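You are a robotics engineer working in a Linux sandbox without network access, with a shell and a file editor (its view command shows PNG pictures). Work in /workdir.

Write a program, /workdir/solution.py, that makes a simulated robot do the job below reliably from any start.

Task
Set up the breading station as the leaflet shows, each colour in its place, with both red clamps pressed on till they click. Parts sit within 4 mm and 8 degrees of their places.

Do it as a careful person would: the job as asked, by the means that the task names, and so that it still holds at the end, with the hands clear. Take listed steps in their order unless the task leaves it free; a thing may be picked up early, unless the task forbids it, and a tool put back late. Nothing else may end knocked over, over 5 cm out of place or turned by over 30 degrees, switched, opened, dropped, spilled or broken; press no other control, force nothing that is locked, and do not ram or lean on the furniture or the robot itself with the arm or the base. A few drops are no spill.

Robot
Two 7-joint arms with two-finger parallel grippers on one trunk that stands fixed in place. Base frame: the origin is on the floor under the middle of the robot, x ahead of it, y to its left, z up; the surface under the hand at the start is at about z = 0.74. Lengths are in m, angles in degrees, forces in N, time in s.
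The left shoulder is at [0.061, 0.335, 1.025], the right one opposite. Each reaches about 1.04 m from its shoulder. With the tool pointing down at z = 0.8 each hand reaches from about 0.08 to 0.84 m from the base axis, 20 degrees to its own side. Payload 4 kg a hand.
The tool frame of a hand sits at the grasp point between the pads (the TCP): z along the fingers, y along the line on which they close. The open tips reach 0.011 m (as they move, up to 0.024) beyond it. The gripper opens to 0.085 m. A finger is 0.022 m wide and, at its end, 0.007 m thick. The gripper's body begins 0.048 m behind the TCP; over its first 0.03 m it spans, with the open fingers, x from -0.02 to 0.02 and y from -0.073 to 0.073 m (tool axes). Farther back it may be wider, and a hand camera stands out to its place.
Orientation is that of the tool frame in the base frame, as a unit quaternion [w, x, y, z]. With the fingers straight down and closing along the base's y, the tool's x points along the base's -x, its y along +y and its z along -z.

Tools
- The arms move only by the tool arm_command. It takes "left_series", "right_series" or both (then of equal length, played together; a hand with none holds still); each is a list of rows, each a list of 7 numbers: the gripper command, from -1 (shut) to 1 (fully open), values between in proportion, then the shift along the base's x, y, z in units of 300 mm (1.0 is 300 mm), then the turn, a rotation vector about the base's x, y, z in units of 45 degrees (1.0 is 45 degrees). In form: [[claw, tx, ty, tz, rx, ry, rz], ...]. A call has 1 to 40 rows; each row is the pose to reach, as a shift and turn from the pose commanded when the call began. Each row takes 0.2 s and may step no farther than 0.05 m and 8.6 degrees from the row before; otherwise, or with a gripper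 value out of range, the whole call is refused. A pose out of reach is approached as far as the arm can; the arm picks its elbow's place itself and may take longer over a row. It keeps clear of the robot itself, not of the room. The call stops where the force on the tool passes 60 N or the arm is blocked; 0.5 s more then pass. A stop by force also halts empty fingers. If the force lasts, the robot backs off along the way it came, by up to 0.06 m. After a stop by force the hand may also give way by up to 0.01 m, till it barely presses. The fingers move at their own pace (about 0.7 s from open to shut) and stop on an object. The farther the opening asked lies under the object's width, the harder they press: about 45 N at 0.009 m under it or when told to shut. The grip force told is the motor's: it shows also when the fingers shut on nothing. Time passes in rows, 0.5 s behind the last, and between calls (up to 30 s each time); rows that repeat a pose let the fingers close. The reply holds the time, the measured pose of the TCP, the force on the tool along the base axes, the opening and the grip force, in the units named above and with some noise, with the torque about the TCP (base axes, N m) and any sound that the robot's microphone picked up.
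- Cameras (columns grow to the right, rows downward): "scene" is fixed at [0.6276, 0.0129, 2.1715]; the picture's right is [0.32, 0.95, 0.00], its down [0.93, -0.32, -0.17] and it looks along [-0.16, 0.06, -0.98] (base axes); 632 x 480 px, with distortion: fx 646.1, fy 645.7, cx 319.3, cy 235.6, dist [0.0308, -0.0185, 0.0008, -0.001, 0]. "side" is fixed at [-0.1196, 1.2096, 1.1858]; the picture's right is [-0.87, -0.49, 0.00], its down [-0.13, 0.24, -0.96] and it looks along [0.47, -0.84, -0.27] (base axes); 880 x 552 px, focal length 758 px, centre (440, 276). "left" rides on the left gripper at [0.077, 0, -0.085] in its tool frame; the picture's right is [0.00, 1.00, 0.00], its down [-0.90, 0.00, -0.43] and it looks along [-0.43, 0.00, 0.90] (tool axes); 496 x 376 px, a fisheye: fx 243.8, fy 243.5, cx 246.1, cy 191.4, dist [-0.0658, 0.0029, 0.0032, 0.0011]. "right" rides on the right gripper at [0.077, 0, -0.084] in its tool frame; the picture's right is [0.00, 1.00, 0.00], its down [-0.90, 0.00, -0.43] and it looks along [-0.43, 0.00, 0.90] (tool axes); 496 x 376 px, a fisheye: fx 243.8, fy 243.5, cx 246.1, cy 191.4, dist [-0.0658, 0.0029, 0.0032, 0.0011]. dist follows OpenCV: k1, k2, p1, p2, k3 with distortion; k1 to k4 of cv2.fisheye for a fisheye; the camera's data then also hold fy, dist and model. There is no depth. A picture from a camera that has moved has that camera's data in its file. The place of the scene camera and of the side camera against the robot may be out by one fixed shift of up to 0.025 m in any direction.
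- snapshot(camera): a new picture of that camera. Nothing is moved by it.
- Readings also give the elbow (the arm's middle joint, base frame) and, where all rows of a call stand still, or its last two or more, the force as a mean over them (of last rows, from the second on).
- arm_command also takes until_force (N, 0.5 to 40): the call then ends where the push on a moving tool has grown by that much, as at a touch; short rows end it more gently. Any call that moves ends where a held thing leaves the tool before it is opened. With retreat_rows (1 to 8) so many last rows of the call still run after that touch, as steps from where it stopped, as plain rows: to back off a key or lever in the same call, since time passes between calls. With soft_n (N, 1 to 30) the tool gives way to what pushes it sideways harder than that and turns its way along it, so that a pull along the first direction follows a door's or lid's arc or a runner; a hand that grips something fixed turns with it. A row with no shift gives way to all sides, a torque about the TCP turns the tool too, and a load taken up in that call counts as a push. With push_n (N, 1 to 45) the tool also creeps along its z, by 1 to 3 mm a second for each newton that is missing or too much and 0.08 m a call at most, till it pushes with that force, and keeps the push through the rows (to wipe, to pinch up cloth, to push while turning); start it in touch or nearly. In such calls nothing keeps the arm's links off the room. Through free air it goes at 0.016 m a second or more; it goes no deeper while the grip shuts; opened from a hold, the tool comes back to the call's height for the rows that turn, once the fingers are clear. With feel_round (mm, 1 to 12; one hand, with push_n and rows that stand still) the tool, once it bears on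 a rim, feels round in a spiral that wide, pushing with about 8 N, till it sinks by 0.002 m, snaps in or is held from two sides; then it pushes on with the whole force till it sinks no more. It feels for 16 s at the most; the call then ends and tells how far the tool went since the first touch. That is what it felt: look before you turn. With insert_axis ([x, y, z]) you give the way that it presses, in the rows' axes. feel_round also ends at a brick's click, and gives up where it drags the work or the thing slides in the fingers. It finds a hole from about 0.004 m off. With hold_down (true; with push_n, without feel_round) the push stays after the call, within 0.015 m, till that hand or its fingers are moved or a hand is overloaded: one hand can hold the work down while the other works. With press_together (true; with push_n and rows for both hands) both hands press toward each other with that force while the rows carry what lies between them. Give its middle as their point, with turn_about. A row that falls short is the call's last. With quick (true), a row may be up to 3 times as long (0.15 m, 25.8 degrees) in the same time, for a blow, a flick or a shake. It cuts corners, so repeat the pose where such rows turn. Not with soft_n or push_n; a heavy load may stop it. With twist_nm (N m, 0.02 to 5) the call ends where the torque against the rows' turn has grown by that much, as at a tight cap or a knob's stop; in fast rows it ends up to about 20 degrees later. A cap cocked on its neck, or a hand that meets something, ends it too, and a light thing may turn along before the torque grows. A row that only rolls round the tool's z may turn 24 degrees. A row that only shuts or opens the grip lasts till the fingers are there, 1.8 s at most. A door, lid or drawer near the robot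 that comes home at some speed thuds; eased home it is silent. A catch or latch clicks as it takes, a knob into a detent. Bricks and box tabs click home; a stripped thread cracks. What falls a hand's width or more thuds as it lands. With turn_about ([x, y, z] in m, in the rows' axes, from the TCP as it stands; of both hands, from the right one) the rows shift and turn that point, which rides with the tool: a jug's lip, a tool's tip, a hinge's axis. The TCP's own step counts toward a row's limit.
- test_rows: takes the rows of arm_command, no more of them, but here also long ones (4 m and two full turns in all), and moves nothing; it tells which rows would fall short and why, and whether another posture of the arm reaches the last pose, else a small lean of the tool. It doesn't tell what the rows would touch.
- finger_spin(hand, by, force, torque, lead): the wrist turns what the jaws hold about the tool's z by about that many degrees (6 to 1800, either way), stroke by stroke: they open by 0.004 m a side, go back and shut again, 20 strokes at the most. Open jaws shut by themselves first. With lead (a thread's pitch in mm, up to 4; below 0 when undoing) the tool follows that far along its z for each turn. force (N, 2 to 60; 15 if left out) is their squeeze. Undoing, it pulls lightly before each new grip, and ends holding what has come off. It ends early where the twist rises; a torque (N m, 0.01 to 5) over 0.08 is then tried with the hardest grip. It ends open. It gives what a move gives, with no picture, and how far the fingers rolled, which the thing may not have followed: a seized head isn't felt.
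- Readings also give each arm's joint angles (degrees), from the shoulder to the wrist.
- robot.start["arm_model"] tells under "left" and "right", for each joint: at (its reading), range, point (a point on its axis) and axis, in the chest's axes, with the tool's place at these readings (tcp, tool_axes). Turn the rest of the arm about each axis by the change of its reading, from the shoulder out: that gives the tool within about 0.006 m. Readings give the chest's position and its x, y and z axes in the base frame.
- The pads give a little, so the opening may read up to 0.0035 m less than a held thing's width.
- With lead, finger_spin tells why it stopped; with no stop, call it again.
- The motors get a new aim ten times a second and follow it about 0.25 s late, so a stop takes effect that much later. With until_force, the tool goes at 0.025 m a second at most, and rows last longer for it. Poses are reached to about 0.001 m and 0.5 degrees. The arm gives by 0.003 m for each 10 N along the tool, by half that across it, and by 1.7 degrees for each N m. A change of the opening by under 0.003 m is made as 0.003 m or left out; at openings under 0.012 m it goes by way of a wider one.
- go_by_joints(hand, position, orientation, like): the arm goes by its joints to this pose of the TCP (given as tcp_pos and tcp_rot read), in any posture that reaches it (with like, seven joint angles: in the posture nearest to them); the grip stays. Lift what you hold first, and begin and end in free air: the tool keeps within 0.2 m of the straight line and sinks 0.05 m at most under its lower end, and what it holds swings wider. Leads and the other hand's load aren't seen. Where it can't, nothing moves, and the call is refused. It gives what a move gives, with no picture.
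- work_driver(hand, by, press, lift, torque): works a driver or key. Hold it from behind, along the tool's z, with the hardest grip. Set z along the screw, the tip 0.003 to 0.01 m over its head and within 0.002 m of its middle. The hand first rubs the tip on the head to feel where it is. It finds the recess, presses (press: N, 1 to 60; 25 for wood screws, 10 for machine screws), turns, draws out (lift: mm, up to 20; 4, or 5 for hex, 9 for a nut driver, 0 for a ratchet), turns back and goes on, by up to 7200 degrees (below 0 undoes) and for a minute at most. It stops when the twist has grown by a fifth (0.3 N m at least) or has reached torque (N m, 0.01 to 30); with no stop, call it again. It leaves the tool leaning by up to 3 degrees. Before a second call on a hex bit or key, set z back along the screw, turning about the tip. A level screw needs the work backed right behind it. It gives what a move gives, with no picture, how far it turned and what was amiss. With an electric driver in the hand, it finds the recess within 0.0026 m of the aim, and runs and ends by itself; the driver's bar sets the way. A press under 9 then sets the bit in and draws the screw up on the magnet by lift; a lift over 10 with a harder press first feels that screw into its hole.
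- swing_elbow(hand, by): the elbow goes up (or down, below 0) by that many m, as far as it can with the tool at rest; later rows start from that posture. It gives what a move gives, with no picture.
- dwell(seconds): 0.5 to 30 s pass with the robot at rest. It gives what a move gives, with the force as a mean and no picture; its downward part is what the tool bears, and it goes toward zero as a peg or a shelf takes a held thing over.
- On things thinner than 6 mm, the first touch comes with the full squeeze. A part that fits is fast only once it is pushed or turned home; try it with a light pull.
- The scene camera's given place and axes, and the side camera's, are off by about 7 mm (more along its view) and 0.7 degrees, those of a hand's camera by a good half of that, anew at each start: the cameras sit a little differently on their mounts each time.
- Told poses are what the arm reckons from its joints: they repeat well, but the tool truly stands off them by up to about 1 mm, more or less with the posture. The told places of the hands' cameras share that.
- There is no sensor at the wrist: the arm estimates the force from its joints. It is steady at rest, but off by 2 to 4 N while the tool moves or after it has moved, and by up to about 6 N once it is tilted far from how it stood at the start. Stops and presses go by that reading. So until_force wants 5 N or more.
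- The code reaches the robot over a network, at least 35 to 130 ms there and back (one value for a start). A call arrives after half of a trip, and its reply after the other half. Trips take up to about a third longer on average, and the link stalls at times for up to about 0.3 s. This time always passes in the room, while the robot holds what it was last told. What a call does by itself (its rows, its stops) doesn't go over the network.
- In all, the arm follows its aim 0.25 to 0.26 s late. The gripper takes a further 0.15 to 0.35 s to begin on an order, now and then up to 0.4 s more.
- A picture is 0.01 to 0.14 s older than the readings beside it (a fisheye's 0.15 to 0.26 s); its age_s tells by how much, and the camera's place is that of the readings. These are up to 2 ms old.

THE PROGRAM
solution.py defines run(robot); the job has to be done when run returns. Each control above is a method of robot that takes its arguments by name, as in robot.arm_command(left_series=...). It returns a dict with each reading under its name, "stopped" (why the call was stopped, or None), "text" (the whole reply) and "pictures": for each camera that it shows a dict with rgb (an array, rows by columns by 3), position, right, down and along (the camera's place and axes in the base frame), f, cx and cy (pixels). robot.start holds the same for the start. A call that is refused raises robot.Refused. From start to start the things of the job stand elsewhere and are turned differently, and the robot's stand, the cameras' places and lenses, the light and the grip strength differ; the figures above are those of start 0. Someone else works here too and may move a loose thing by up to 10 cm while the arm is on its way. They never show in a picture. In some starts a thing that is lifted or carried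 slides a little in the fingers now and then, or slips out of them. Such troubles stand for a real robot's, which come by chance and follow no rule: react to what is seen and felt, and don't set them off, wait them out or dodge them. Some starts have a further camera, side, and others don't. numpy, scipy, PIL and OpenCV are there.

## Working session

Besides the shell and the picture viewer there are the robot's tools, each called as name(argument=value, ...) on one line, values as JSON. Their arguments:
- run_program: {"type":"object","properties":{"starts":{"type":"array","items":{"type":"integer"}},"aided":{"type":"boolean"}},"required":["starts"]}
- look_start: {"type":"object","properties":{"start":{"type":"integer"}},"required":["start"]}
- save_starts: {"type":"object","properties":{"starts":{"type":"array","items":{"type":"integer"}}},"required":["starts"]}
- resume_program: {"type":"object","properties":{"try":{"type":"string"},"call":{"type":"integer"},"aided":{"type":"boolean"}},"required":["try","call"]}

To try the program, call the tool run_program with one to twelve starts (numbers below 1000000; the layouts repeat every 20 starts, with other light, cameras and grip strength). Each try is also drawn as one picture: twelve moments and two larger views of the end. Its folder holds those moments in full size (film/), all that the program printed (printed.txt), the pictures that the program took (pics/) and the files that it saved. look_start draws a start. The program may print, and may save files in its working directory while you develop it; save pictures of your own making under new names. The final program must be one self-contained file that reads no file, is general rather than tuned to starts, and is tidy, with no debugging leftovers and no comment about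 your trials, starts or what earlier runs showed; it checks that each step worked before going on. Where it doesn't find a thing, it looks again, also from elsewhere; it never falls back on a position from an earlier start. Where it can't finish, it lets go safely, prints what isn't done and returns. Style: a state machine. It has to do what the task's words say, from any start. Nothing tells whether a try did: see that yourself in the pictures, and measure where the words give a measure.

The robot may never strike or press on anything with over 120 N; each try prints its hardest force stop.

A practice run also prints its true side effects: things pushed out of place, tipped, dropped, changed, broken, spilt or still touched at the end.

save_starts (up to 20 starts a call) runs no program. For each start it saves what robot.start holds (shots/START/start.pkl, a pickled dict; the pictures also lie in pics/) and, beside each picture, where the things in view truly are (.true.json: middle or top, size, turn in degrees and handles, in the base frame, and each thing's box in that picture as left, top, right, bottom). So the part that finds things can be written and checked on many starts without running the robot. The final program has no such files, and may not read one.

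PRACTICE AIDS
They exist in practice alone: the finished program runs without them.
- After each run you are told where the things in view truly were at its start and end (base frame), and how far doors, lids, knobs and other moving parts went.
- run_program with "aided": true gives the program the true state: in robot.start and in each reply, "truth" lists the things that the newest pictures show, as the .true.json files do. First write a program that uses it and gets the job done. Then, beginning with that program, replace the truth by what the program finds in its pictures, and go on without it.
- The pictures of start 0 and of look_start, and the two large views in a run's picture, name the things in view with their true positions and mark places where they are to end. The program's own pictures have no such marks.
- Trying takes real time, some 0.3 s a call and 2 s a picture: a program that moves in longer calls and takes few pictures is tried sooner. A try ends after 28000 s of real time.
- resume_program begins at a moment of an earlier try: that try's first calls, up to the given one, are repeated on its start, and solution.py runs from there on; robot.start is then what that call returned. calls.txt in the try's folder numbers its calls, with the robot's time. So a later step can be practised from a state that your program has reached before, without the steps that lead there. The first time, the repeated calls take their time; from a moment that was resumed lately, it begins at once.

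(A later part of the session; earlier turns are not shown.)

```bash
cd /workdir; ls; wc -l src/*.py; cat build.sh; cat src/a_head.py src/b_shapes.py
```

```text
build.sh
dev
pics
runs
shots
solution.py
src
start0
view
  126 src/a_head.py
  205 src/b_shapes.py
  319 src/c_vision.py
  130 src/d_hand.py
   81 src/e_parts.py
  121 src/f_bench.py
  232 src/g_job.py
   73 src/z_dev.py
 1287 total
#!/bin/bash
# ./build.sh [dev [extra.py]] 
cd /workdir
python - "$@" <<'P'
import glob,sys
parts=[open(f).read().strip('\n') for f in sorted(glob.glob('src/[a-y]_*.py'))]
if sys.argv[1:]: parts+=[open(f).read().strip('\n') for f in ['src/z_dev.py']+sys.argv[2:]]
open('solution.py','w').write('\n\n\n'.join(parts)+'\n')
compile(open('solution.py').read(),'solution.py','exec')
P
wc -l solution.py
"""Sets up the breading station as its leaflet shows.

The parts are found with the hand cameras by fitting their outlines, and a state machine takes
them to their places in the leaflet's order. Poses are 4 x 4 matrices in the robot's base frame,
in metres; angles are in degrees.
"""
import functools
import itertools
from dataclasses import dataclass
from enum import Enum, auto

import cv2
import numpy as np
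from scipy.spatial.transform import Rotation

MM = 0.001
X, Y, Z = np.eye(3)
TABLE = 0.74


# ------------------------------------------------------------------------------------- geometry

def shift(x=0.0, y=0.0, z=0.0):
    pose = np.eye(4)
    pose[:3, 3] = x, y, z
    return pose


def turn(axis, degrees):
    pose = np.eye(4)
    pose[:3, :3] = cv2.Rodrigues(np.radians(degrees) * np.asarray(axis, float))[0]
    return pose


def inverse(pose):
    result = np.eye(4)
    result[:3, :3] = pose[:3, :3].T
    result[:3, 3] = -pose[:3, :3].T @ pose[:3, 3]
    return result


def carry(pose, points):
    return np.asarray(points) @ pose[:3, :3].T + pose[:3, 3]


def unit(vectors):
    return vectors / (np.linalg.norm(vectors, axis=-1, keepdims=True) + 1e-12)


def wrap(degrees):
    return (degrees + 180) % 360 - 180


def turn_between(start, end):
    """The rotation vector from one pose to another, in degrees about the base axes."""
    return Rotation.from_matrix(end[:3, :3] @ start[:3, :3].T).as_rotvec(degrees=True)


def gap(one, other):
    """The distance and the angle between two poses."""
    return np.linalg.norm(one[:3, 3] - other[:3, 3]), np.linalg.norm(turn_between(one, other))


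def lean(pose):
    """The angle between a pose's z and the vertical."""
    return np.degrees(np.arccos(np.clip(pose[2, 2], -1, 1)))


def heading(pose):
    """The turn of a pose about the vertical, whatever its lean."""
    return np.degrees(np.arctan2(pose[1, 0] - pose[0, 1], pose[0, 0] + pose[1, 1]))


def ramp(values, zero, one):
    return np.clip((values - zero) / (one - zero), 0, 1)


class Boxes:
    """Boxes in space, each given as (pose of its middle, half sizes)."""

    def __init__(self, boxes):
        self.rot = np.array([pose[:3, :3] for pose, _ in boxes]).reshape(-1, 3, 3)
        self.middle = np.array([pose[:3, 3] for pose, _ in boxes]).reshape(-1, 3)
        self.half = np.array([half for _, half in boxes]).reshape(-1, 3)

    def clearance(self, points):
        """The least distance from the points to the boxes, below zero where one is inside."""
        low, high = points.min(0), points.max(0)
        away = np.linalg.norm(np.clip(self.middle, low, high) - self.middle, axis=1)
        near = away - np.linalg.norm(self.half, axis=1) < 0.03
        if not near.any():
            return 0.03
        out = abs((points - self.middle[near, None]) @ self.rot[near]) - self.half[near, None]
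        distance = np.linalg.norm(np.maximum(out, 0), axis=2) + np.minimum(out.max(2), 0)
        return min(0.03, distance.min())

    def hide(self, eye, points, slack=2 * MM):
        """Which points lie behind a box, seen from the eye."""
        rays = points - eye
        length = np.linalg.norm(rays, axis=1)
        origin = (eye - self.middle)[:, None] @ self.rot
        pace = 1 / (rays / length[:, None] @ self.rot + 1e-12)
        one, other = (-self.half[:, None] - origin) * pace, (self.half[:, None] - origin) * pace
        enter, leave = np.minimum(one, other).max(2), np.maximum(one, other).min(2)
        return (np.minimum(leave, length - slack) > np.maximum(enter, 0)).any(0)


def box(x, y, z):
    """A box from its ranges along the axes, in mm."""
    spans = np.array([x, y, z], float) * MM
    return shift(*spans.mean(1)), abs(spans[:, 1] - spans[:, 0]) / 2


def moved(pose, boxes, grow=0.0):
    return [(pose @ middle, half + grow) for middle, half in boxes]


def surface_points(boxes, step=9 * MM):
    points = []
    for middle, half in boxes:
        axes = [np.linspace(-h, h, int(np.ceil(2 * h / step)) + 1) for h in half]
        grid = np.stack(np.meshgrid(*axes), -1).reshape(-1, 3)
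        points.append(carry(middle, grid[(abs(grid) > half - 1e-6).any(1)]))
    return np.concatenate(points)


# ------------------------------------------------------------------------------ the parts' shapes

def oblong(half_x, half_y, step, corner=2.0, at=(0, 0)):
    """Points along a rectangle, its corners left out, with their outward directions."""
    xs, ys = (np.linspace(-h + corner, h - corner, int(2 * (h - corner) / step) + 2)
              if h > corner + 1 else [0] for h in (half_x, half_y))
    rows = [(x, s * half_y, 0, s) for s in (-1, 1) for x in xs]
    rows += [(s * half_x, y, s, 0) for s in (-1, 1) for y in ys]
    return np.array(rows, float) + (*at, 0, 0)


def circle(radius, count, at=(0, 0)):
    angle = np.arange(count) * 2 * np.pi / count
    out = np.c_[np.cos(angle), np.sin(angle)]
    return np.c_[out * radius + at, out]


def line(y, half_x, out, step):
    return np.array([(x, y, 0, out) for x in np.arange(-half_x, half_x + 1, step)], float)


class Shape:
    """What a thing looks like and how much room it takes. It is built up in mm.

    An edge sample has a place, a direction and the normals of the two faces that meet there.
    It shows where it is an outline, and, if it is a crease, also where both faces are seen.
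    """

    def __init__(self, solids, spin=180):
        self.solids = solids
        self.spin = spin          # the least turn about z after which it looks alike; 0 if round
        self.hiders = []          # those of its own solids that may cover its edges
        self.samples = []
        self.spots = []

    def edge(self, at, along, one, other, paint, crease=False, sense=0, fine=False):
        """sense is 1 where the inside is known to be the brighter side, -1 the darker."""
        self.samples.append((np.array(at) * MM, along, one, other, paint, crease, sense, fine))

    def rim(self, ring, z, paint, face=Z, inward=False, **kind):
        for x, y, *out in ring:
            side = np.array([*out, 0]) * (-1 if inward else 1)
            self.edge((x, y, z), np.cross(Z, side), face, side, paint, **kind)

    def band(self, ring, z, paint, above):
        """A change of colour round a body, with the paint above it or below."""
        for x, y, *out in ring:
            side, off = np.array([*out, 0]), Z * (-0.01 if above else 0.01)
            self.edge((x, y, z), np.cross(Z, side), side + off, side + off, paint, crease=True)

    def round_wall(self, radius, heights, paint):
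        for z, angle in itertools.product(heights, range(0, 360, 15)):
            one, out, other = (turn(Z, angle + a)[:3, 0] for a in (-7.5, 0, 7.5))
            self.edge(out * radius + Z * z, Z, one, other, paint)

    def corners(self, half_x, half_y, heights, paint):
        for z, sx, sy in itertools.product(heights, (-1, 1), (-1, 1)):
            self.edge((sx * half_x, sy * half_y, z), Z, sx * X, sy * Y, paint)

    def colour(self, xs, ys, zs, paint, weight=1.0):
        """Spots that look like the paint; with a weight below zero, spots that don't."""
        spots = list(itertools.product(xs, ys, zs))
        self.spots += [(np.array(spot) * MM, paint, weight / len(spots)) for spot in spots]

    def halo(self, ring, z, paint, weight=0.5):
        for x, y, *_ in ring:
            self.colour([x], [y], [z], paint, -weight / len(ring))

    def done(self):
        (self.at, self.along, self.one, self.other, self.paint, self.crease, self.sense,
         self.fine) = (np.array(column) for column in zip(*self.samples))
        self.points = surface_points(self.solids)
        self.middle = (self.points.min(0) + self.points.max(0)) / 2
        return self


BAYS = (-124, 0, 124)
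BAY_Y, SLOT_Y, HOLE_Y = -37, 48, 87
POSTS, SHAKER_HOLES, SPOON_HOLES = (-62, 62), (-150, -75, 0), (85, 155)
FLOOR, DECK, SLOT_RAIL, HOLE_RAIL, SHOULDER, PIN = 20, 30, 40, 44, 60, 73


def base_shape():
    """x runs to the right as the leaflet draws the base, y toward the row of holes."""
    posts = [box((x - 7, x + 7), (BAY_Y - 7, BAY_Y + 7), (DECK, SHOULDER)) for x in POSTS]
    posts += [box((x - 4, x + 4), (BAY_Y - 4, BAY_Y + 4), (SHOULDER, PIN)) for x in POSTS]
    rails = [box((-190, 190), (37.5, 59), (0, SLOT_RAIL - 0.5)),
             box((-190, 190), (59.5, 112), (0, HOLE_RAIL - 0.5))]
    shape = Shape([box((-190, 190), (-112, 37), (0, DECK))] + rails + posts, spin=360)
    shape.hiders = rails + posts
    opening = dict(paint="any", inward=True, crease=True, sense=1)
    for x in BAYS:
        shape.rim(oblong(49.15, 61.7, 9, 4, (x, BAY_Y)), DECK, **opening)
        shape.rim(oblong(40.9, 3.1, 6, 3, (x, SLOT_Y)), SLOT_RAIL + 0.2, **opening)
    for x in SHAKER_HOLES:
        shape.rim(circle(19.9, 24, (x, HOLE_Y)), HOLE_RAIL + 0.2, **opening)
    for x in SPOON_HOLES:
        shape.rim(circle(6.9, 14, (x, HOLE_Y)), HOLE_RAIL + 0.2, **opening)
    outline = oblong(190.2, 112.6, 12, 4)
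    shape.rim(outline[outline[:, 1] < 25], DECK, "walnut", crease=True)
    shape.rim(outline[outline[:, 1] > 62], HOLE_RAIL + 0.2, "walnut", crease=True)
    shape.rim(line(37, 180, -1, 15), SLOT_RAIL + 0.2, "any", crease=True, sense=1, fine=True)
    for x in POSTS:
        shape.rim(circle(7.4, 12, (x, BAY_Y)), SHOULDER - 0.6, "any", crease=True, sense=1)
    shape.colour(range(-170, 171, 68), (-95, -20, 65), [DECK], "walnut")
    shape.halo(oblong(205, 128, 90), DECK, "walnut")
    return shape.done()


def pan_shape(paint):
    walls = [box((s * 46, s * 50), (-62, 62), (0, 40)) for s in (-1, 1)]
    walls += [box((-50, 50), (s * 58.5, s * 62.5), (0, 40)) for s in (-1, 1)]
    shape = Shape(walls + [box((-46, 46), (-58, 58), (0, 2.5))])
    shape.rim(oblong(49.9, 62.5, 7, 11), 39.6, paint, crease=True)
    shape.rim(oblong(47.3, 59.9, 7, 11), 39.6, "any", inward=True, crease=True, sense=1, fine=True)
    shape.rim(oblong(45.8, 58, 12, 14), 2, paint, face=-Z, fine=True)
    shape.colour((-38, 0, 38), (-50, -17, 17, 50), [30], paint)
    shape.halo(oblong(57, 70, 35), 40, paint)
    return shape.done()


def grid_shape():
    knob = box((-7, 7), (-7, 7), (9, 46))
    shape = Shape([box((-40, 40), (-52, 52), (0, 9)), knob])
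    shape.hiders = [knob]
    shape.rim(oblong(39.8, 52, 5, 3), 8.6, "light", crease=True)
    for x, y in itertools.product(range(-32, 33, 8), range(-44, 45, 8)):
        if abs(x) == 32 or abs(y) == 44 or (x + y + 4) % 32 == 0 and np.hypot(x, y) > 20:
            shape.rim(circle(1.95, 4, (x, y)), 8.8, "any", inward=True, crease=True, sense=1,
                      fine=True)
    shape.rim(circle(6.8, 12), 44, "black", sense=-1)
    shape.round_wall(7, (14, 22, 30, 38), "black")
    shape.colour((-28, 0, 28), (-40, -20, 20, 40), [9], "dotted", 0.6)
    shape.colour([0], [0], (20, 32, 42), "black", 0.4)
    shape.halo(oblong(46, 58, 25), 9, "dotted")
    return shape.done()


def clamp_shape():
    shape = Shape([box((-20, 20), (-13, 13), (0, 19))])
    shape.rim(oblong(19.8, 12.9, 3.5, 3), 18, "red")
    shape.rim(oblong(19.8, 12.8, 3.5, 3), 0.8, "red", face=-Z)
    shape.corners(19.6, 12.6, (4, 9.5, 15), "red")
    shape.colour((-15, -5, 5, 15), (-8, 0, 8), (5, 14), "red")
    shape.halo(oblong(25, 18, 12), 14, "red")
    return shape.done()


def sign_shape(paint):
    shape = Shape([box((-40, 40), (-2.5, 2.5), (0, 82))])
    shape.rim(oblong(39.8, 2.5, 5, 3), 81.8, paint, crease=True)
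    shape.rim(oblong(39.8, 2.5, 7, 3), 0.2, paint, face=-Z, fine=True)
    shape.corners(39.8, 2.4, range(4, 81, 6), paint)
    shape.colour((-35, -12, 12, 35), [0], (25, 45, 80), paint)
    return shape.done()


def shaker_shape(paint):
    shape = Shape([box((-18, 18), (-18, 18), (0, 86))], spin=0)
    shape.rim(circle(18.2, 32), 85, paint)
    shape.rim(circle(18.2, 32), 1, "any", face=-Z, fine=True)
    shape.round_wall(18.3, (73, 77, 81), paint)
    shape.round_wall(19, (35, 42, 49, 56), paint)
    shape.round_wall(18.8, (6, 15, 24), "any")
    for z, radius, above in ((71, 18.3, True), (60, 19, False), (30, 19, True)):
        shape.band(circle(radius, 32), z, paint, above)
    shape.colour((-10, 10), (-10, 10), (74, 84), paint)
    shape.halo(circle(25, 10), 85, paint)
    return shape.done()


def spoon_shape(paint, radius, length):
    """It stands on its handle's end; the bowl opens toward -y."""
    bowl = length - radius
    shape = Shape([box((-6, 6), (-6, 6), (0, bowl - radius)),
                   box((-radius, radius), (0, radius / 2), (bowl - radius, length)),
                   box((-0.8 * radius, 0.8 * radius), (0, radius),
                       (bowl - 0.8 * radius, bowl + 0.8 * radius))], spin=360)
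    core = 0.68 * radius
    shape.hiders = [box((-core, core), (0, core), (bowl - core, bowl + core))]
    shape.bowl, shape.radius = bowl * MM, radius * MM
    shape.round_wall(6, range(4, 76, 5), paint)
    shape.rim(circle(5.7, 12), 0.5, paint, face=-Z)
    shape.rim(circle(5.7, 12), 77.5, paint)
    for angle in range(-70, 251, 10):
        out = turn(Y, -angle)[:3, 0]
        shape.edge(out * radius + Z * bowl, np.cross(Y, out), -Y, out, "any", crease=True)
    shape.dome = (Z * bowl * MM, radius * MM)
    shape.colour([0], [0], range(24, 76, 8), paint, 0.8)
    shape.colour((-0.4 * radius, 0.4 * radius), [0.4 * radius],
                 (bowl - 0.4 * radius, bowl + 0.4 * radius), "steel", 0.2)
    return shape.done()


def block_shape():
    """The wooden block in which the spoons stand at first."""
    shape = Shape([box((-44, 44), (-14, 14), (0, 20))])
    shape.rim(oblong(43.5, 14, 5, 3), 20, "any", crease=True)
    for x in (-27, 27):
        shape.rim(circle(7, 14, (x, 0)), 20, "any", inward=True, crease=True, sense=1)
    shape.colour((-40, -12, 0, 12, 40), (-8, 8), [20], "beech")
    shape.halo(oblong(50, 20, 25), 20, "beech")
    return shape.done()
```

```bash
cd /workdir; cat src/c_vision.py src/d_hand.py
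```

```text
# --------------------------------------------------------------------------------------- vision

def finger_reach(opening):
    """How far the finger tips stand beyond the TCP; they swing forward as they shut."""
    return np.sqrt(0.05715 ** 2 - (opening / 2 - 0.0049) ** 2) - 0.0325


def link(start, end, radius, half_width):
    """A box round a link of a finger, whose ends are given as (y, z) in mm."""
    y, z = np.subtract(end, start)
    middle = shift(0, *np.add(start, end) / 2 * MM) @ turn(X, np.degrees(np.arctan2(z, y)))
    return middle, np.array([half_width, np.hypot(y, z) / 2 + radius * 0.6, radius]) * MM


def finger_boxes(opening):
    y, z = opening / 2 / MM, finger_reach(opening) / MM
    crank = np.arctan2(z + 33, y - 5.7) - np.radians(56.6)
    elbow = (30.6 + 31.7 * np.cos(crank), -83.5 + 31.7 * np.sin(crank))
    finger = [box((-11, 11), (y, y + 7), (z - 38, z)),
              link((y + 5, z - 8), (y + 25, z - 49), 5, 9),
              link((y + 7.5, z - 44.5), (y + 25.5, z - 51), 6, 13.5),
              link((y + 7.5, z - 44.5), (13.2, -77.5), 6, 19.5),
              link((y + 25.5, z - 51), elbow, 6, 13.5),
              link(elbow, (30.6, -83.5), 7, 13.5)]
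    return finger + moved(turn(Z, 180), finger)


HAND_BODY = [box((-40, 40), (-40, 40), (-240, -84)), box((-30, 30), (-36, 36), (-84, -64)),
             box((-56, -20), (-18, 18), (-110, -67)), box((60, 100), (-17, 17), (-108, -68)),
             box((30, 92), (-46, 46), (-160, -130))]


def paint_maps(rgb):
    """For each paint, how much each pixel looks like it, from 0 to 1."""
    hue, sat, val = cv2.split(cv2.cvtColor(np.clip(rgb / 255, 0, 1), cv2.COLOR_RGB2HSV))
    val = val / np.percentile(val[20:220, 90:400], 80)

    def tint(middle, width, least):
        return (ramp(abs(wrap(hue - middle)), width * 1.3, width * 0.8)
                * ramp(sat, least - 0.07, least + 0.07) * ramp(val, 0.12, 0.22))

    patch = np.ones((7, 7), np.uint8)
    pits = cv2.blur(cv2.morphologyEx(val, cv2.MORPH_BLACKHAT, patch), (9, 9))
    pale = ramp(sat, 0.36, 0.2)
    return dict(
        any=np.full_like(hue, 0.5), blue=tint(217, 20, 0.27), yellow=tint(51, 12, 0.55),
        red=tint(0, 13, 0.38), purple=tint(293, 28, 0.22), green=tint(120, 35, 0.33),
        orange=tint(22, 9, 0.6), beech=tint(33, 12, 0.26) * ramp(val, 0.5, 0.7),
        walnut=tint(20, 18, 0.14) * ramp(val, 0.88, 0.72), steel=pale,
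        light=pale * ramp(val, 0.45, 0.65), white=ramp(sat, 0.45, 0.15) * ramp(val, 0.45, 0.9),
        black=ramp(sat, 0.5, 0.3) * ramp(val, 0.58, 0.42),
        dotted=ramp(pits, 0.025, 0.07) * ramp(cv2.blur(sat, (5, 5)), 0.2, 0.12)
        * ramp(cv2.blur(val, (9, 9)), 0.4, 0.55))


def sample(image, pixels):
    pixels = pixels.astype(np.float32)
    return cv2.remap(image, pixels[..., 0], pixels[..., 1], cv2.INTER_LINEAR)


class View:
    """A hand camera's picture. `mount` corrects the told pose of the camera, in its own axes."""

    def __init__(self, picture, tool, opening, mount):
        self.image = cv2.GaussianBlur(picture["rgb"].astype(np.float32), (0, 0), 0.6)
        self.focal = np.array([picture["f"], picture["fy"]])
        self.centre = np.array([picture["cx"], picture["cy"]])
        self.bend = np.array(picture["dist"])[:4]
        self.told = shift(*picture["position"])
        self.told[:3, :3] = Rotation.from_matrix(
            np.c_[picture["right"], picture["down"], picture["along"]]).as_matrix()
        self.tool = tool
        self.fingers = moved(tool, finger_boxes(opening), 0.7 * MM) + moved(tool, HAND_BODY[:2])
        self.mount = mount
        self.paints = paint_maps(self.image)

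    @property
    def camera(self):
        return self.told @ self.mount

    def project(self, points, camera=None):
        local = carry(inverse(self.camera if camera is None else camera), points)
        off = np.hypot(local[..., 0], local[..., 1]) + 1e-12
        angle = np.arctan2(off, local[..., 2])
        spread = angle * np.polyval([*self.bend[::-1], 1], angle ** 2)
        return local[..., :2] * (spread / off)[..., None] * self.focal + self.centre

    def sees(self, points, covers=()):
        """Which points are in the picture, with neither the fingers nor a cover before them."""
        pixels = self.project(points)
        inside = ((pixels > 4) & (pixels < np.array(self.image.shape[1::-1]) - 5)).all(1)
        inside &= np.linalg.norm(pixels - self.centre, axis=1) < 0.96 * self.focal[0]
        inside[inside] = ~Boxes(self.fingers + list(covers)).hide(self.camera[:3, 3], points[inside])
        return inside


@dataclass
class Edges:
    """A shape's edges in one view: where they are on the shape, and where the picture has them."""
    at: np.ndarray
    found: np.ndarray
    across: np.ndarray
    offset: np.ndarray
    hit: np.ndarray


def visible_edges(shape, eye, fine):
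    """The samples that show from an eye in the shape's frame, with their outward directions."""
    rays = unit(eye - shape.at)
    one, other = (shape.one * rays).sum(1), (shape.other * rays).sum(1)
    outline = one * other < 0
    crease = shape.crease & (np.minimum(one, other) > 0)
    printed = (shape.one == shape.other).all(1)
    keep = (outline | crease & ~(printed & (one < 0.25))) & (fine | ~shape.fine)
    out = np.where(outline[:, None], shape.one + shape.other, shape.other - shape.one)
    out[printed] = Z * np.sign(shape.one[printed, 2:])
    sense = np.where(outline | printed, shape.sense, shape.one[:, 2] > 0.5)
    paint = np.where(outline | printed, shape.paint, "any")
    columns = [column[keep] for column in (shape.at, shape.along, out, sense, paint)]
    if hasattr(shape, "dome"):
        middle, radius = shape.dome
        ray = unit(eye - middle)
        start = unit(np.cross(ray, (0.3, 0.5, 0.8)))
        out = np.array([turn(ray, angle)[:3, :3] @ start for angle in range(0, 360, 10)])
        out = out[out[:, 1] > 0.1]
        dome = (middle + radius * out, np.cross(ray, out), out, np.zeros(len(out)),
                np.full(len(out), "any"))
        columns = [np.concatenate(pair) for pair in zip(columns, dome)]
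    return columns


def find_edges(shape, pose, view, reach, covers):
    """Looks for each visible edge within `reach` pixels of where the pose puts it."""
    eye = carry(inverse(pose), view.camera[:3, 3])
    columns = visible_edges(shape, eye, fine=reach < 3.5)
    seen = view.sees(carry(pose, columns[0]), covers)
    seen &= ~Boxes(shape.hiders).hide(eye, columns[0], slack=4 * MM)
    if not seen.any():
        return None
    at, along, out, sense, paint = (column[seen] for column in columns)
    pixels, ahead, beside = view.project(carry(pose, [at, at + along * 1e-4, at + out * 1e-4]))
    along = unit(ahead - pixels)
    across = along[:, ::-1] * (1, -1)
    across *= np.where(((beside - pixels) * across).sum(1) < 0, -1, 1)[:, None]
    steps = np.arange(-reach - 3, reach + 3.1, 0.5)
    lines = pixels[:, None] + steps[:, None] * across[:, None]
    profile = sum(sample(view.image, lines + k * along[:, None]) for k in (-1, 0, 1)) / 3
    slope = profile[:, 6:-4] - profile[:, 4:-6]
    strength = np.linalg.norm(slope, axis=2) * (sense[:, None] * slope.sum(2) <= 0)
    like = np.zeros(lines.shape[:2])
    for name in set(paint):
        like[paint == name] = sample(view.paints[name], lines[paint == name])
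    before, level, after = strength[:, :-2], strength[:, 1:-1], strength[:, 2:]
    inside, outside, steps = like[:, 2:-10], like[:, 10:-2], steps[6:-6]
    merit = (np.sqrt(level) * (level > before) * (level >= after) * (level > 4)
             * (0.25 + inside) * (1.25 - outside) * np.exp(-0.5 * (steps / reach) ** 2))
    best = np.arange(len(at)), merit.argmax(1)
    offset = steps[best[1]] + 0.25 * (before - after)[best] / ((before + after - 2 * level)[best] - 1e-9)
    hit = merit[best] > 0
    offset = np.where(hit, offset, 0)
    return Edges(at, pixels + offset[:, None] * across, across, offset, hit)


def nudge(step):
    """A small move: a shift in mm, then a rotation vector in degrees."""
    return shift(*(step[:3] * MM)) @ turn(step[3:], 1)


@dataclass
class Fit:
    pose: np.ndarray
    support: float      # the share of the visible edges that the pictures bear out
    count: int          # how many edge samples were visible
    colour: float = 0.0

    @property
    def merit(self):
        return self.support * np.sqrt(max(self.colour, 0)) * min(1, self.count / 40)


def refine(shape, guess, views, play, reaches=(4, 3, 2, 1.5), covers=(), axes=None, mount=False):
    """Fits a shape to its edges in the views.

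    `play` tells how far it may be off the guess: three shifts in mm and three turns in degrees,
    about `axes` (by default the base's, through its middle). With `mount` the camera's mount is
    fitted too, in place.
    """
    if axes is None:
        axes = shift(*carry(guess, shape.middle))
    local = inverse(axes) @ guess
    spread = np.array([*play, 4, 4, 4, 0.5, 0.5, 0.5] if mount else play, float)
    state = np.zeros(len(spread))
    first_mount = views[0].mount.copy()

    def misses(values, matches):
        pose = axes @ nudge(values[:6]) @ local
        correction = first_mount @ nudge(values[6:]) if mount else None
        return np.concatenate([
            ((view.project(carry(pose, edges.at), view.told @ correction if mount else None)
              - edges.found) * edges.across).sum(1)[edges.hit] for view, edges in matches])

    for reach in (*reaches, None):
        pose = axes @ nudge(state[:6]) @ local
        if mount:
            views[0].mount[:] = first_mount @ nudge(state[6:])
        matches = [(view, find_edges(shape, pose, view, reach or 2.5, covers)) for view in views]
        matches = [(view, edges) for view, edges in matches if edges and edges.hit.any()]
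        if not matches:
            return Fit(pose, 0.0, 0)
        if reach is None:
            break
        share = np.concatenate([np.full(edges.hit.sum(), min(1, 60 / len(edges.at)))
                                for _, edges in matches])
        miss = misses(state, matches)
        slopes = np.stack([(misses(state + step, matches) - miss) / 0.01
                           for step in 0.01 * np.eye(len(state))], 1)
        step = np.zeros(len(state))
        for scale in np.array([0.8, 0.5, 0.3, 0.3]) * reach:
            weight = share / (0.4 * reach) ** 2 / (1 + ((miss + slopes @ step) / scale) ** 2) ** 2
            step = -np.linalg.solve(slopes.T * weight @ slopes + np.diag(spread ** -2),
                                    slopes.T * weight @ miss + state / spread ** 2)
        state += step
    close = np.concatenate([edges.hit * ramp(abs(edges.offset), 1.5, 0.5) for _, edges in matches])
    return Fit(pose, close.mean(), len(close), colour_match(shape, pose, views, covers))


def colour_match(shape, pose, views, covers):
    spots = [spot for spot in shape.spots if spot[2] > 0]
    points = carry(pose, [at for at, _, _ in spots])
    total = count = 0.0
    for view in views:
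        pixels = np.round(view.project(points)).astype(int)
        for (_, paint, weight), (u, v), seen in zip(spots, pixels, view.sees(points, covers)):
            if seen:
                total, count = total + weight * view.paints[paint][v, u], count + weight
    return total / count if count else 0.5


class Overhead:
    """Views redrawn as seen from straight above, on level planes, for a search over all poses."""

    CELL = 2.5 * MM

    def __init__(self, views, middle, radius):
        self.views = views
        self.cells = 4 * int(np.ceil(radius / self.CELL / 2))
        self.origin = np.array(middle[:2]) - (self.cells - 1) / 2 * self.CELL
        self.cache = {}

    def warps(self, z):
        """For each view, the pixels of the plane at half a cell's pitch, and the cells it sees."""
        if z not in self.cache:
            marks = (4 * np.arange(self.cells // 4) + 1.5) * self.CELL
            points = np.stack(np.meshgrid(marks + self.origin[0], marks + self.origin[1], [z]), -1)[:, :, 0]
            self.cache[z] = []
            for view in self.views:
                seen = view.sees(points.reshape(-1, 3)).reshape(points.shape[:2]).astype(np.float32)
                seen *= unit(view.camera[:3, 3] - points)[..., 2] ** 2
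                self.cache[z].append((cv2.resize(view.project(points).astype(np.float32), None, fx=8, fy=8),
                                      cv2.resize(seen, None, fx=4, fy=4)))
        return self.cache[z]

    def layer(self, z, name):
        """The mean over the views of a paint, or of the edges' doubled direction, at a height."""
        if (z, name) not in self.cache:
            total, count = 0, 0.05
            for view, (pixels, seen) in zip(self.views, self.warps(z)):
                if name == "edges":
                    image = sample(view.image, pixels)
                    gx, gy = cv2.Sobel(image, -1, 1, 0) / 8, cv2.Sobel(image, -1, 0, 1) / 8
                    xx, xy, yy = (cv2.pyrDown((a * b) @ np.ones(3, np.float32))
                                  for a, b in ((gx, gx), (gx, gy), (gy, gy)))
                    values = (xx - yy + 2j * xy) / (xx + yy + 60)
                else:
                    values = cv2.pyrDown(sample(view.paints[name], pixels))
                total, count = total + values * seen, count + seen
            self.cache[z, name] = total / count
        return self.cache[z, name]

    def template(self, shape, rest):
        """Terms (point, layer, weight) that add up to how well the shape fits, seen from above."""
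        eye = carry(inverse(rest), (0.001, 0.002, 10))
        at, along, *_ = visible_edges(shape, eye, fine=False)
        at, along = carry(rest, at), along @ rest[:3, :3].T
        level = np.flatnonzero((abs(along[:, 2]) < 0.3) & (at[:, 2] > 4 * MM))
        level = level[np.linspace(0, len(level) - 1, min(len(level), 90)).astype(int)]
        terms = [(at[i], "edges", -complex(*along[i, :2]) ** 2 / len(level)) for i in level]
        return terms + [(carry(rest, at), paint, weight) for at, paint, weight in shape.spots]

    def search(self, shape, rest, floor, count):
        """The likeliest poses of a shape that rests on a floor in the given way."""
        terms = self.template(shape, rest)
        span = max(np.hypot(*at[:2]) for at, _, _ in terms)
        spin = shape.spin if lean(rest) < 1 else 360
        headings = np.linspace(0, spin, int(np.ceil(spin / np.clip(0.3 / span, 2, 15))), endpoint=False) \
            if spin else [0]
        pad, size = int(span / self.CELL) + 2, self.cells
        best, which = np.full((size, size), -9, np.float32), np.zeros((size, size))
        keys = [(round((floor + at[2]) / 0.004) * 0.004, name) for at, name, _ in terms]
        layers = {key: [np.pad(half, pad).astype(np.float32) for half in
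                        (np.real(self.layer(*key)), np.imag(self.layer(*key)))] for key in set(keys)}
        for angle in headings:
            score = np.zeros((size, size), np.float32)
            spun = np.exp(1j * np.radians(angle))
            for (at, name, weight), key in zip(terms, keys):
                place = complex(*at[:2]) * spun / self.CELL
                row, column = pad + round(place.imag), pad + round(place.real)
                factor = weight * spun ** 2 if name == "edges" else complex(weight)
                for layer, part in zip(layers[key], (factor.real, factor.imag)):
                    if part:
                        cv2.scaleAdd(layer[row:row + size, column:column + size], part, score, score)
            which[score > best] = angle
            best = np.maximum(best, score)
        rows, columns = np.nonzero(best >= cv2.dilate(best, np.ones((5, 5), np.uint8)))
        order = np.argsort(-best[rows, columns])[:count]
        return [(best[r, c], shift(*(self.origin + np.array([c, r]) * self.CELL), floor)
                 @ turn(Z, which[r, c]) @ rest) for r, c in zip(rows[order], columns[order])]


# ---------------------------------------------------------------------------------------- hands

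DOWN = turn(Y, 180)
CAMERA = shift(0.077, 0, -0.085) @ turn(Y, -25.5)
FULL_OPENING = 0.085


def route(poses, pace=30 * MM):
    """The poses after the first, with steps put in between that are short enough for one row."""
    rows = []
    for start, end in zip(poses, poses[1:]):
        way, spin = end[:3, 3] - start[:3, 3], turn_between(start, end)
        count = int(np.ceil(max(np.linalg.norm(way) / pace, np.linalg.norm(spin) / 7.5, 1e-6)))
        for share in np.arange(1, count + 1) / count:
            rows.append(turn(spin, share) @ start)
            rows[-1][:3, 3] = start[:3, 3] + share * way
    return rows


def raised(pose, height):
    return shift(z=max(0.0, height - pose[2, 3])) @ pose


class Hand:
    """One arm with its gripper and camera."""

    UPPER_ARM, FOREARM, WRIST = 0.42, 0.314, 0.31
    NEAREST, FARTHEST = 0.27, 0.715       # the wrist's working range, from the shoulder

    def __init__(self, robot, name):
        self.robot, self.name = robot, name
        self.side = 1 if name == "left" else -1
        joints = robot.start["arm_model"][name]
        self.shoulder = np.add(robot.start["chest position"], joints["point"][1])
        self.mount = np.eye(4)
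        self.calibrated = False
        self.asked = FULL_OPENING
        self.read(robot.start)

    def read(self, reply):
        w, *xyz = reply[f"{self.name}_tcp_rot"]
        self.pose = shift(*reply[f"{self.name}_tcp_pos"])
        self.pose[:3, :3] = Rotation.from_quat([*xyz, w]).as_matrix()
        self.opening = float(np.clip(reply[f"{self.name}_gripper_width"], 0, FULL_OPENING))
        self.elbow = np.array(reply[f"{self.name}_elbow"])
        self.reply = reply

    def look(self):
        reply = self.robot.snapshot(camera=self.name)
        return View(reply["pictures"][self.name], self.pose, self.opening, self.mount)

    def follow(self, poses, settle=2, **options):
        """Goes through the poses, one to a row, and tells whether nothing stopped it."""
        poses = list(poses) + [poses[-1]] * settle
        while poses:
            rows = []
            for pose in poses[:40]:
                spin = turn_between(self.pose, pose)
                if np.linalg.norm(spin) > 165:
                    break
                way = pose[:3, 3] - self.pose[:3, 3]
                rows.append([float(value) for value in
                             (2 * self.asked / FULL_OPENING - 1, *way / 0.3, *spin / 45)])
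            self.read(self.robot.arm_command(**{f"{self.name}_series": rows}, **options))
            if self.reply["stopped"] or gap(self.pose, poses[len(rows) - 1])[0] > 0.01:
                return False
            poses = poses[len(rows):]
        return True

    def move(self, *poses, pace=30 * MM, **options):
        return self.follow(route([self.pose, *poses], pace), **options)

    def grip(self, opening):
        self.asked = min(opening, FULL_OPENING)
        self.follow([self.pose], settle=5)

    def wrist(self, pose):
        """The wrist's place for a pose of the tool, from the shoulder."""
        return pose[:3, 3] - self.WRIST * pose[:3, 2] - self.shoulder

    def wrist_angles(self, pose, elbow=None):
        """The wrist's bend and roll for a pose of the tool; by default with the elbow up."""
        wrist = self.wrist(pose)
        if elbow is None:
            span, ahead = np.linalg.norm(wrist), unit(wrist)
            along = min(self.UPPER_ARM, (self.UPPER_ARM ** 2 - self.FOREARM ** 2 + span ** 2) / (2 * span))
            elbow = along * ahead + np.sqrt(self.UPPER_ARM ** 2 - along ** 2) * unit(Z - ahead[2] * ahead)
        x, y, z = unit(wrist - elbow) @ pose[:3, :3]
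        return np.degrees(np.arccos(z)), np.degrees(np.arctan2(-y, x))

    def strain(self, pose):
        """How near a pose comes to the arm's limits: 0 is at ease, infinite is beyond them."""
        span = np.linalg.norm(self.wrist(pose))
        bend, roll = self.wrist_angles(pose)
        if not (self.NEAREST < span < self.FARTHEST and 12 < bend < 108 and abs(roll) < 168):
            return np.inf
        return float(2 * ramp(span, 0.65, self.FARTHEST) ** 2 + ramp(span, 0.33, self.NEAREST)
                     + ramp(abs(roll), 140, 168) + 2 * ramp(bend, 35, 12) + ramp(bend, 95, 108))

    def within_reach(self, pose, margin=0.0):
        """The pose, moved level toward the shoulder or away from it as far as need be."""
        wrist = self.wrist(pose)
        span = np.clip(np.linalg.norm(wrist), self.NEAREST + margin, self.FARTHEST - margin)
        level = np.sqrt(max(span ** 2 - wrist[2] ** 2, 0.0))
        return shift(*(level * unit(wrist[:2]) - wrist[:2])) @ pose

    def bearing(self, point):
        return np.degrees(np.arctan2(*(point - self.shoulder)[1::-1]))

    def swing(self, target):
        """Poses from here to a target, turning the way round that the wrist's roll allows."""
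        start = self.pose
        actual = self.wrist_angles(start, self.elbow - self.shoulder)[1]
        roll = actual + wrap(self.wrist_angles(start)[1] - actual)
        expected = (roll - self.wrist_angles(target)[1]
                    + self.bearing(target[:3, 3]) - self.bearing(start[:3, 3]))
        yaw = expected + wrap(heading(target @ DOWN) - heading(start @ DOWN) - expected)
        tip = turn_between(start, turn(Z, -yaw) @ target)
        way = target[:3, 3] - start[:3, 3]
        count = int(max(np.linalg.norm(way) / 0.028, np.hypot(yaw, np.linalg.norm(tip)) / 7)) + 1
        poses = []
        for share in np.arange(count + 1) / count:
            poses.append(turn(Z, share * yaw) @ turn(tip, share) @ start)
            poses[-1][:3, 3] = start[:3, 3] + share * way
        return poses

    def viewpoint(self, point, roll, pitch, distance):
        """A pose of the tool from which the camera looks at a point."""
        pose = shift(*point) @ turn(Z, self.bearing(point) + 180 - roll) @ turn(Y, pitch) @ DOWN
        return self.within_reach(pose @ turn(Y, -25.5) @ shift(z=-distance) @ inverse(CAMERA), 0.03)
```

```bash
cd /workdir; cat src/e_parts.py src/f_bench.py
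```

```text
# ---------------------------------------------------------------- the parts, in the leaflet's order

@dataclass
class Grasp:
    pose: np.ndarray    # the tool in the part's frame
    width: float        # what the fingers span
    opening: float      # how far they open to reach it and to let it go
    cost: float


@dataclass(eq=False)
class Part:
    name: str
    step: int
    shape: Shape
    grasps: list
    seat: np.ndarray            # its place in the base's frame
    mouth: float                # how far above that place it enters its opening
    snaps: bool = False         # it has to be pressed till it clicks
    pose: np.ndarray = None     # where it was last seen
    found: bool = False         # nothing tells against that pose
    placed: bool = False
    setbacks: int = 0


def spot(x, y, z):
    return shift(x * MM, y * MM, z * MM)


def pinches(frame, closings, tilts, width, beyond, play=18, cost=0.0):
    """Grasps at a frame, with sizes in mm. The fingers close along its y, turned by each of the
    closings; the tool tilts about that line, and the tips reach beyond the frame's origin."""
    back = shift(z=beyond * MM - finger_reach(width * MM))
    return [Grasp(frame @ turn(Z, closing) @ turn(Y, tilt) @ DOWN @ back, width * MM,
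                  min((width + play) * MM, FULL_OPENING), cost + (tilt / 30) ** 2)
            for closing, tilt in itertools.product(closings, tilts)]


def clears_bowl(grasp, shape):
    """Whether the fingers pass a spoon's bowl on their way to the handle."""
    bowl = [turn(Z, round_) @ turn(Y, up) @ (shape.radius, 0, 0, 1)
            for round_, up in itertools.product(range(0, 181, 15), range(-90, 91, 15))]
    bowl = np.array(bowl)[:, :3] + Z * shape.bowl
    fingers = finger_boxes(grasp.width) + finger_boxes(grasp.opening)
    return Boxes(moved(grasp.pose, fingers)).clearance(bowl) > 2.5 * MM


def station_parts():
    tilts, all_round = range(-40, 41, 10), range(0, 360, 15)
    pan_grasps = [grasp for side, wall in ((0, 60.7), (90, 48.2), (180, 60.7), (270, 48.2))
                  for grasp in pinches(turn(Z, side) @ spot(0, wall, 33) @ turn(X, -5), (0, 180),
                                       tilts, 2.6, 8)]
    grid_grasps = pinches(spot(0, 0, 33), all_round, tilts, 14, 10)
    clamp_grasps = (pinches(spot(0, 0, 12), (90, 270), tilts, 40, 6, play=14)
                    + pinches(spot(0, 0, 12), (0, 180), tilts, 26, 6, play=14, cost=0.2))
    sign_grasps = [grasp for x in (0, -13, 13, -26, 26) for grasp in
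                   pinches(spot(x, 0, 73), (0, 180), range(-50, 51, 10), 5, 10, cost=abs(x) / 60)]
    shaker_grasps = pinches(spot(0, 0, 77), all_round, tilts, 36.6, 10, play=14)

    parts = []
    for x, paint in zip(BAYS, ("white", "blue", "yellow")):
        parts += [
            Part(f"{paint} pan", 2, pan_shape(paint), pan_grasps, spot(x, BAY_Y, FLOOR), 10 * MM),
            Part(f"grid for the {paint} pan", 3, GRID, grid_grasps, spot(x, BAY_Y, FLOOR + 2.6), 38 * MM),
            Part(f"{paint} sign", 5, sign_shape(paint), sign_grasps, spot(x, SLOT_Y, FLOOR), 20 * MM)]
    for x, side in zip(POSTS, ("left", "right")):
        parts.append(Part(f"{side} clamp", 4, CLAMP, clamp_grasps, spot(x, BAY_Y, SHOULDER), 13 * MM,
                          snaps=True))
    for x, paint in zip(SHAKER_HOLES, ("blue", "black", "purple")):
        parts.append(Part(f"{paint} shaker", 6, shaker_shape(paint), shaker_grasps,
                          spot(x, HOLE_Y, FLOOR), 24 * MM))
    for x, (paint, *size) in zip(SPOON_HOLES, (("green", 13.5, 114), ("orange", 19.5, 126.5))):
        shape = spoon_shape(paint, *size)
        radius = shape.radius / MM
        grasps = pinches(spot(0, radius / 2, shape.bowl / MM), (0, 180), tilts, radius,
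                         min(radius + 2, 18.7), play=16)
        parts.append(Part(f"{paint} spoon", 7, shape, grasps, spot(x, HOLE_Y, FLOOR), 24 * MM))
    return sorted(parts, key=lambda part: part.step)


BASE, GRID, CLAMP, BLOCK = base_shape(), grid_shape(), clamp_shape(), block_shape()
# ------------------------------------------------------------------------- what is known of the bench

TRAY = TABLE + 4 * MM
HOVER = 0.07            # how far back from a grasp the hand stops to look
GOOD_FIT = 0.5


@functools.lru_cache
def hand_points(opening):
    return np.concatenate([surface_points(finger_boxes(opening)), surface_points(HAND_BODY, 0.014)])


@dataclass
class Plan:
    hand: Hand
    grasp: Grasp
    goal: np.ndarray    # where the part is to go, in the base's frame
    cost: float


class Bench:
    def __init__(self):
        self.base = None
        self.parts = station_parts()
        self.racks = []

    def part_solids(self, without=None):
        return [solid for part in self.parts if part is not without and part.pose is not None
                for solid in moved(part.pose, part.shape.solids)]

    def solids(self, without=None):
        return moved(self.base, BASE.solids) + self.racks + self.part_solids(without)

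    def obstacles(self, without=None):
        """All that is known, with the table and the room behind the base where the leaflet leans."""
        table = moved(shift(z=TRAY), [box((150, 1200), (-1200, 1200), (-50, 0))])
        if self.base is None:
            return Boxes(table + moved(shift(z=TRAY), [box((150, 1200), (-1200, 1200), (0, 130))]))
        behind = shift(self.base[0, 3] + 0.2, self.base[1, 3], TABLE) @ turn(Y, 20)
        return Boxes(self.solids(without) + table + moved(behind, [box((0, 200), (-220, 220), (0, 320))]))

    def find_base(self, views, middle, calibrate):
        guesses = Overhead(views, middle, 0.36).search(BASE, np.eye(4), TABLE, 3)
        fits = [refine(BASE, pose, views, (20, 20, 2, 0.1, 0.1, 5), (8, 6, 4, 3), self.part_solids())
                for _, pose in guesses]
        fit = max(fits, key=lambda fit: fit.merit)
        if calibrate and fit.merit > 0.3:
            fit = refine(BASE, fit.pose, views, (10, 10, 2, 0.1, 0.1, 3), (6, 4, 3, 2, 1.5, 1.5, 1.5),
                         self.part_solids(), mount=True)
        return fit

    def move_base(self, pose):
        for part in self.parts:
            if part.placed:
                part.pose = pose @ inverse(self.base) @ part.pose
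        self.base = pose

    def track_base(self, view):
        fit = refine(BASE, self.base, [view], (4, 4, 0.2, 0.05, 0.05, 1), (5, 3, 2, 1.5),
                     self.part_solids())
        if fit.support > 0.6 and fit.count > 40:
            self.move_base(fit.pose)
        return fit

    def track(self, part, views, play=(6, 6, 1.5, 2, 2, 8)):
        return refine(part.shape, part.pose, views, play, (6, 4, 3, 2, 1.5), self.solids(part))

    def identify(self, views, middle, radius):
        """Looks in the views for all parts whose place is not known."""
        overhead = Overhead(views, middle, radius)
        for part in self.parts:
            if part.found:
                continue
            others = [other.pose[:3, 3] for other in self.parts if other.found]
            fits = [refine(part.shape, pose, views, (10, 10, 3, 3, 3, 20), covers=self.solids(part))
                    for _, pose in overhead.search(part.shape, np.eye(4), TRAY, 6)]
            fits = [fit for fit in fits
                    if all(np.linalg.norm(fit.pose[:3, 3] - at) > 0.02 for at in others)]
            best = max(fits, key=lambda fit: fit.merit, default=None)
            if best and best.merit > GOOD_FIT:
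                part.pose, part.found = best.pose, True
                if part.step in (5, 7):
                    self.racks += moved(part.pose, [box((-44, 44), (-14, 14), (0, 19))]) if part.step == 5 else moved(part.pose, [box((-14, 14), (-14, 14), (0, 19))])

    def plan(self, part, goals, hands):
        """The easiest way for either hand to take a part to one of the goals, if there is any."""
        options = []
        for hand, grasp in itertools.product(hands, part.grasps):
            take = part.pose @ grasp.pose
            cost = grasp.cost + max(hand.strain(take), hand.strain(shift(z=0.07) @ take))
            if cost == np.inf or lean(take @ DOWN) > 60:
                continue
            for goal in goals:
                put = self.base @ goal @ grasp.pose
                strain = max(hand.strain(put), hand.strain(shift(z=0.07) @ put))
                roll = abs(hand.wrist_angles(put)[1] - hand.wrist_angles(take)[1])
                options.append(Plan(hand, grasp, goal, cost + strain + roll / 400))
        obstacles, best = self.obstacles(part), None
        for option in sorted(options, key=lambda option: option.cost):
            if option.cost >= (best.cost if best else np.inf):
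                break
            room = min(self.room(obstacles, pose @ option.grasp.pose, option.grasp)
                       for pose in (part.pose, self.base @ option.goal))
            option.cost += 2 * ramp(room, 8 * MM, 1 * MM) ** 2 if room > 1 * MM else np.inf
            if option.cost < (best.cost if best else np.inf):
                best = option
        return best

    @staticmethod
    def room(obstacles, tool, grasp):
        """The least clearance of a hand that comes to a pose along its axis and leaves it upward."""
        open_, shut = hand_points(grasp.opening), hand_points(grasp.width)
        stations = [(tool @ shift(z=-back), open_) for back in (0, 0.02, 0.04, HOVER)]
        stations += [(shift(z=up) @ tool, shut) for up in (0, 0.025, 0.05)]
        stations += [(shift(z=0.03) @ tool @ shift(z=-HOVER), open_)]
        least = np.inf
        for pose, points in stations:
            least = min(least, obstacles.clearance(carry(pose, points)))
            if least < 1 * MM:
                break
        return least
```

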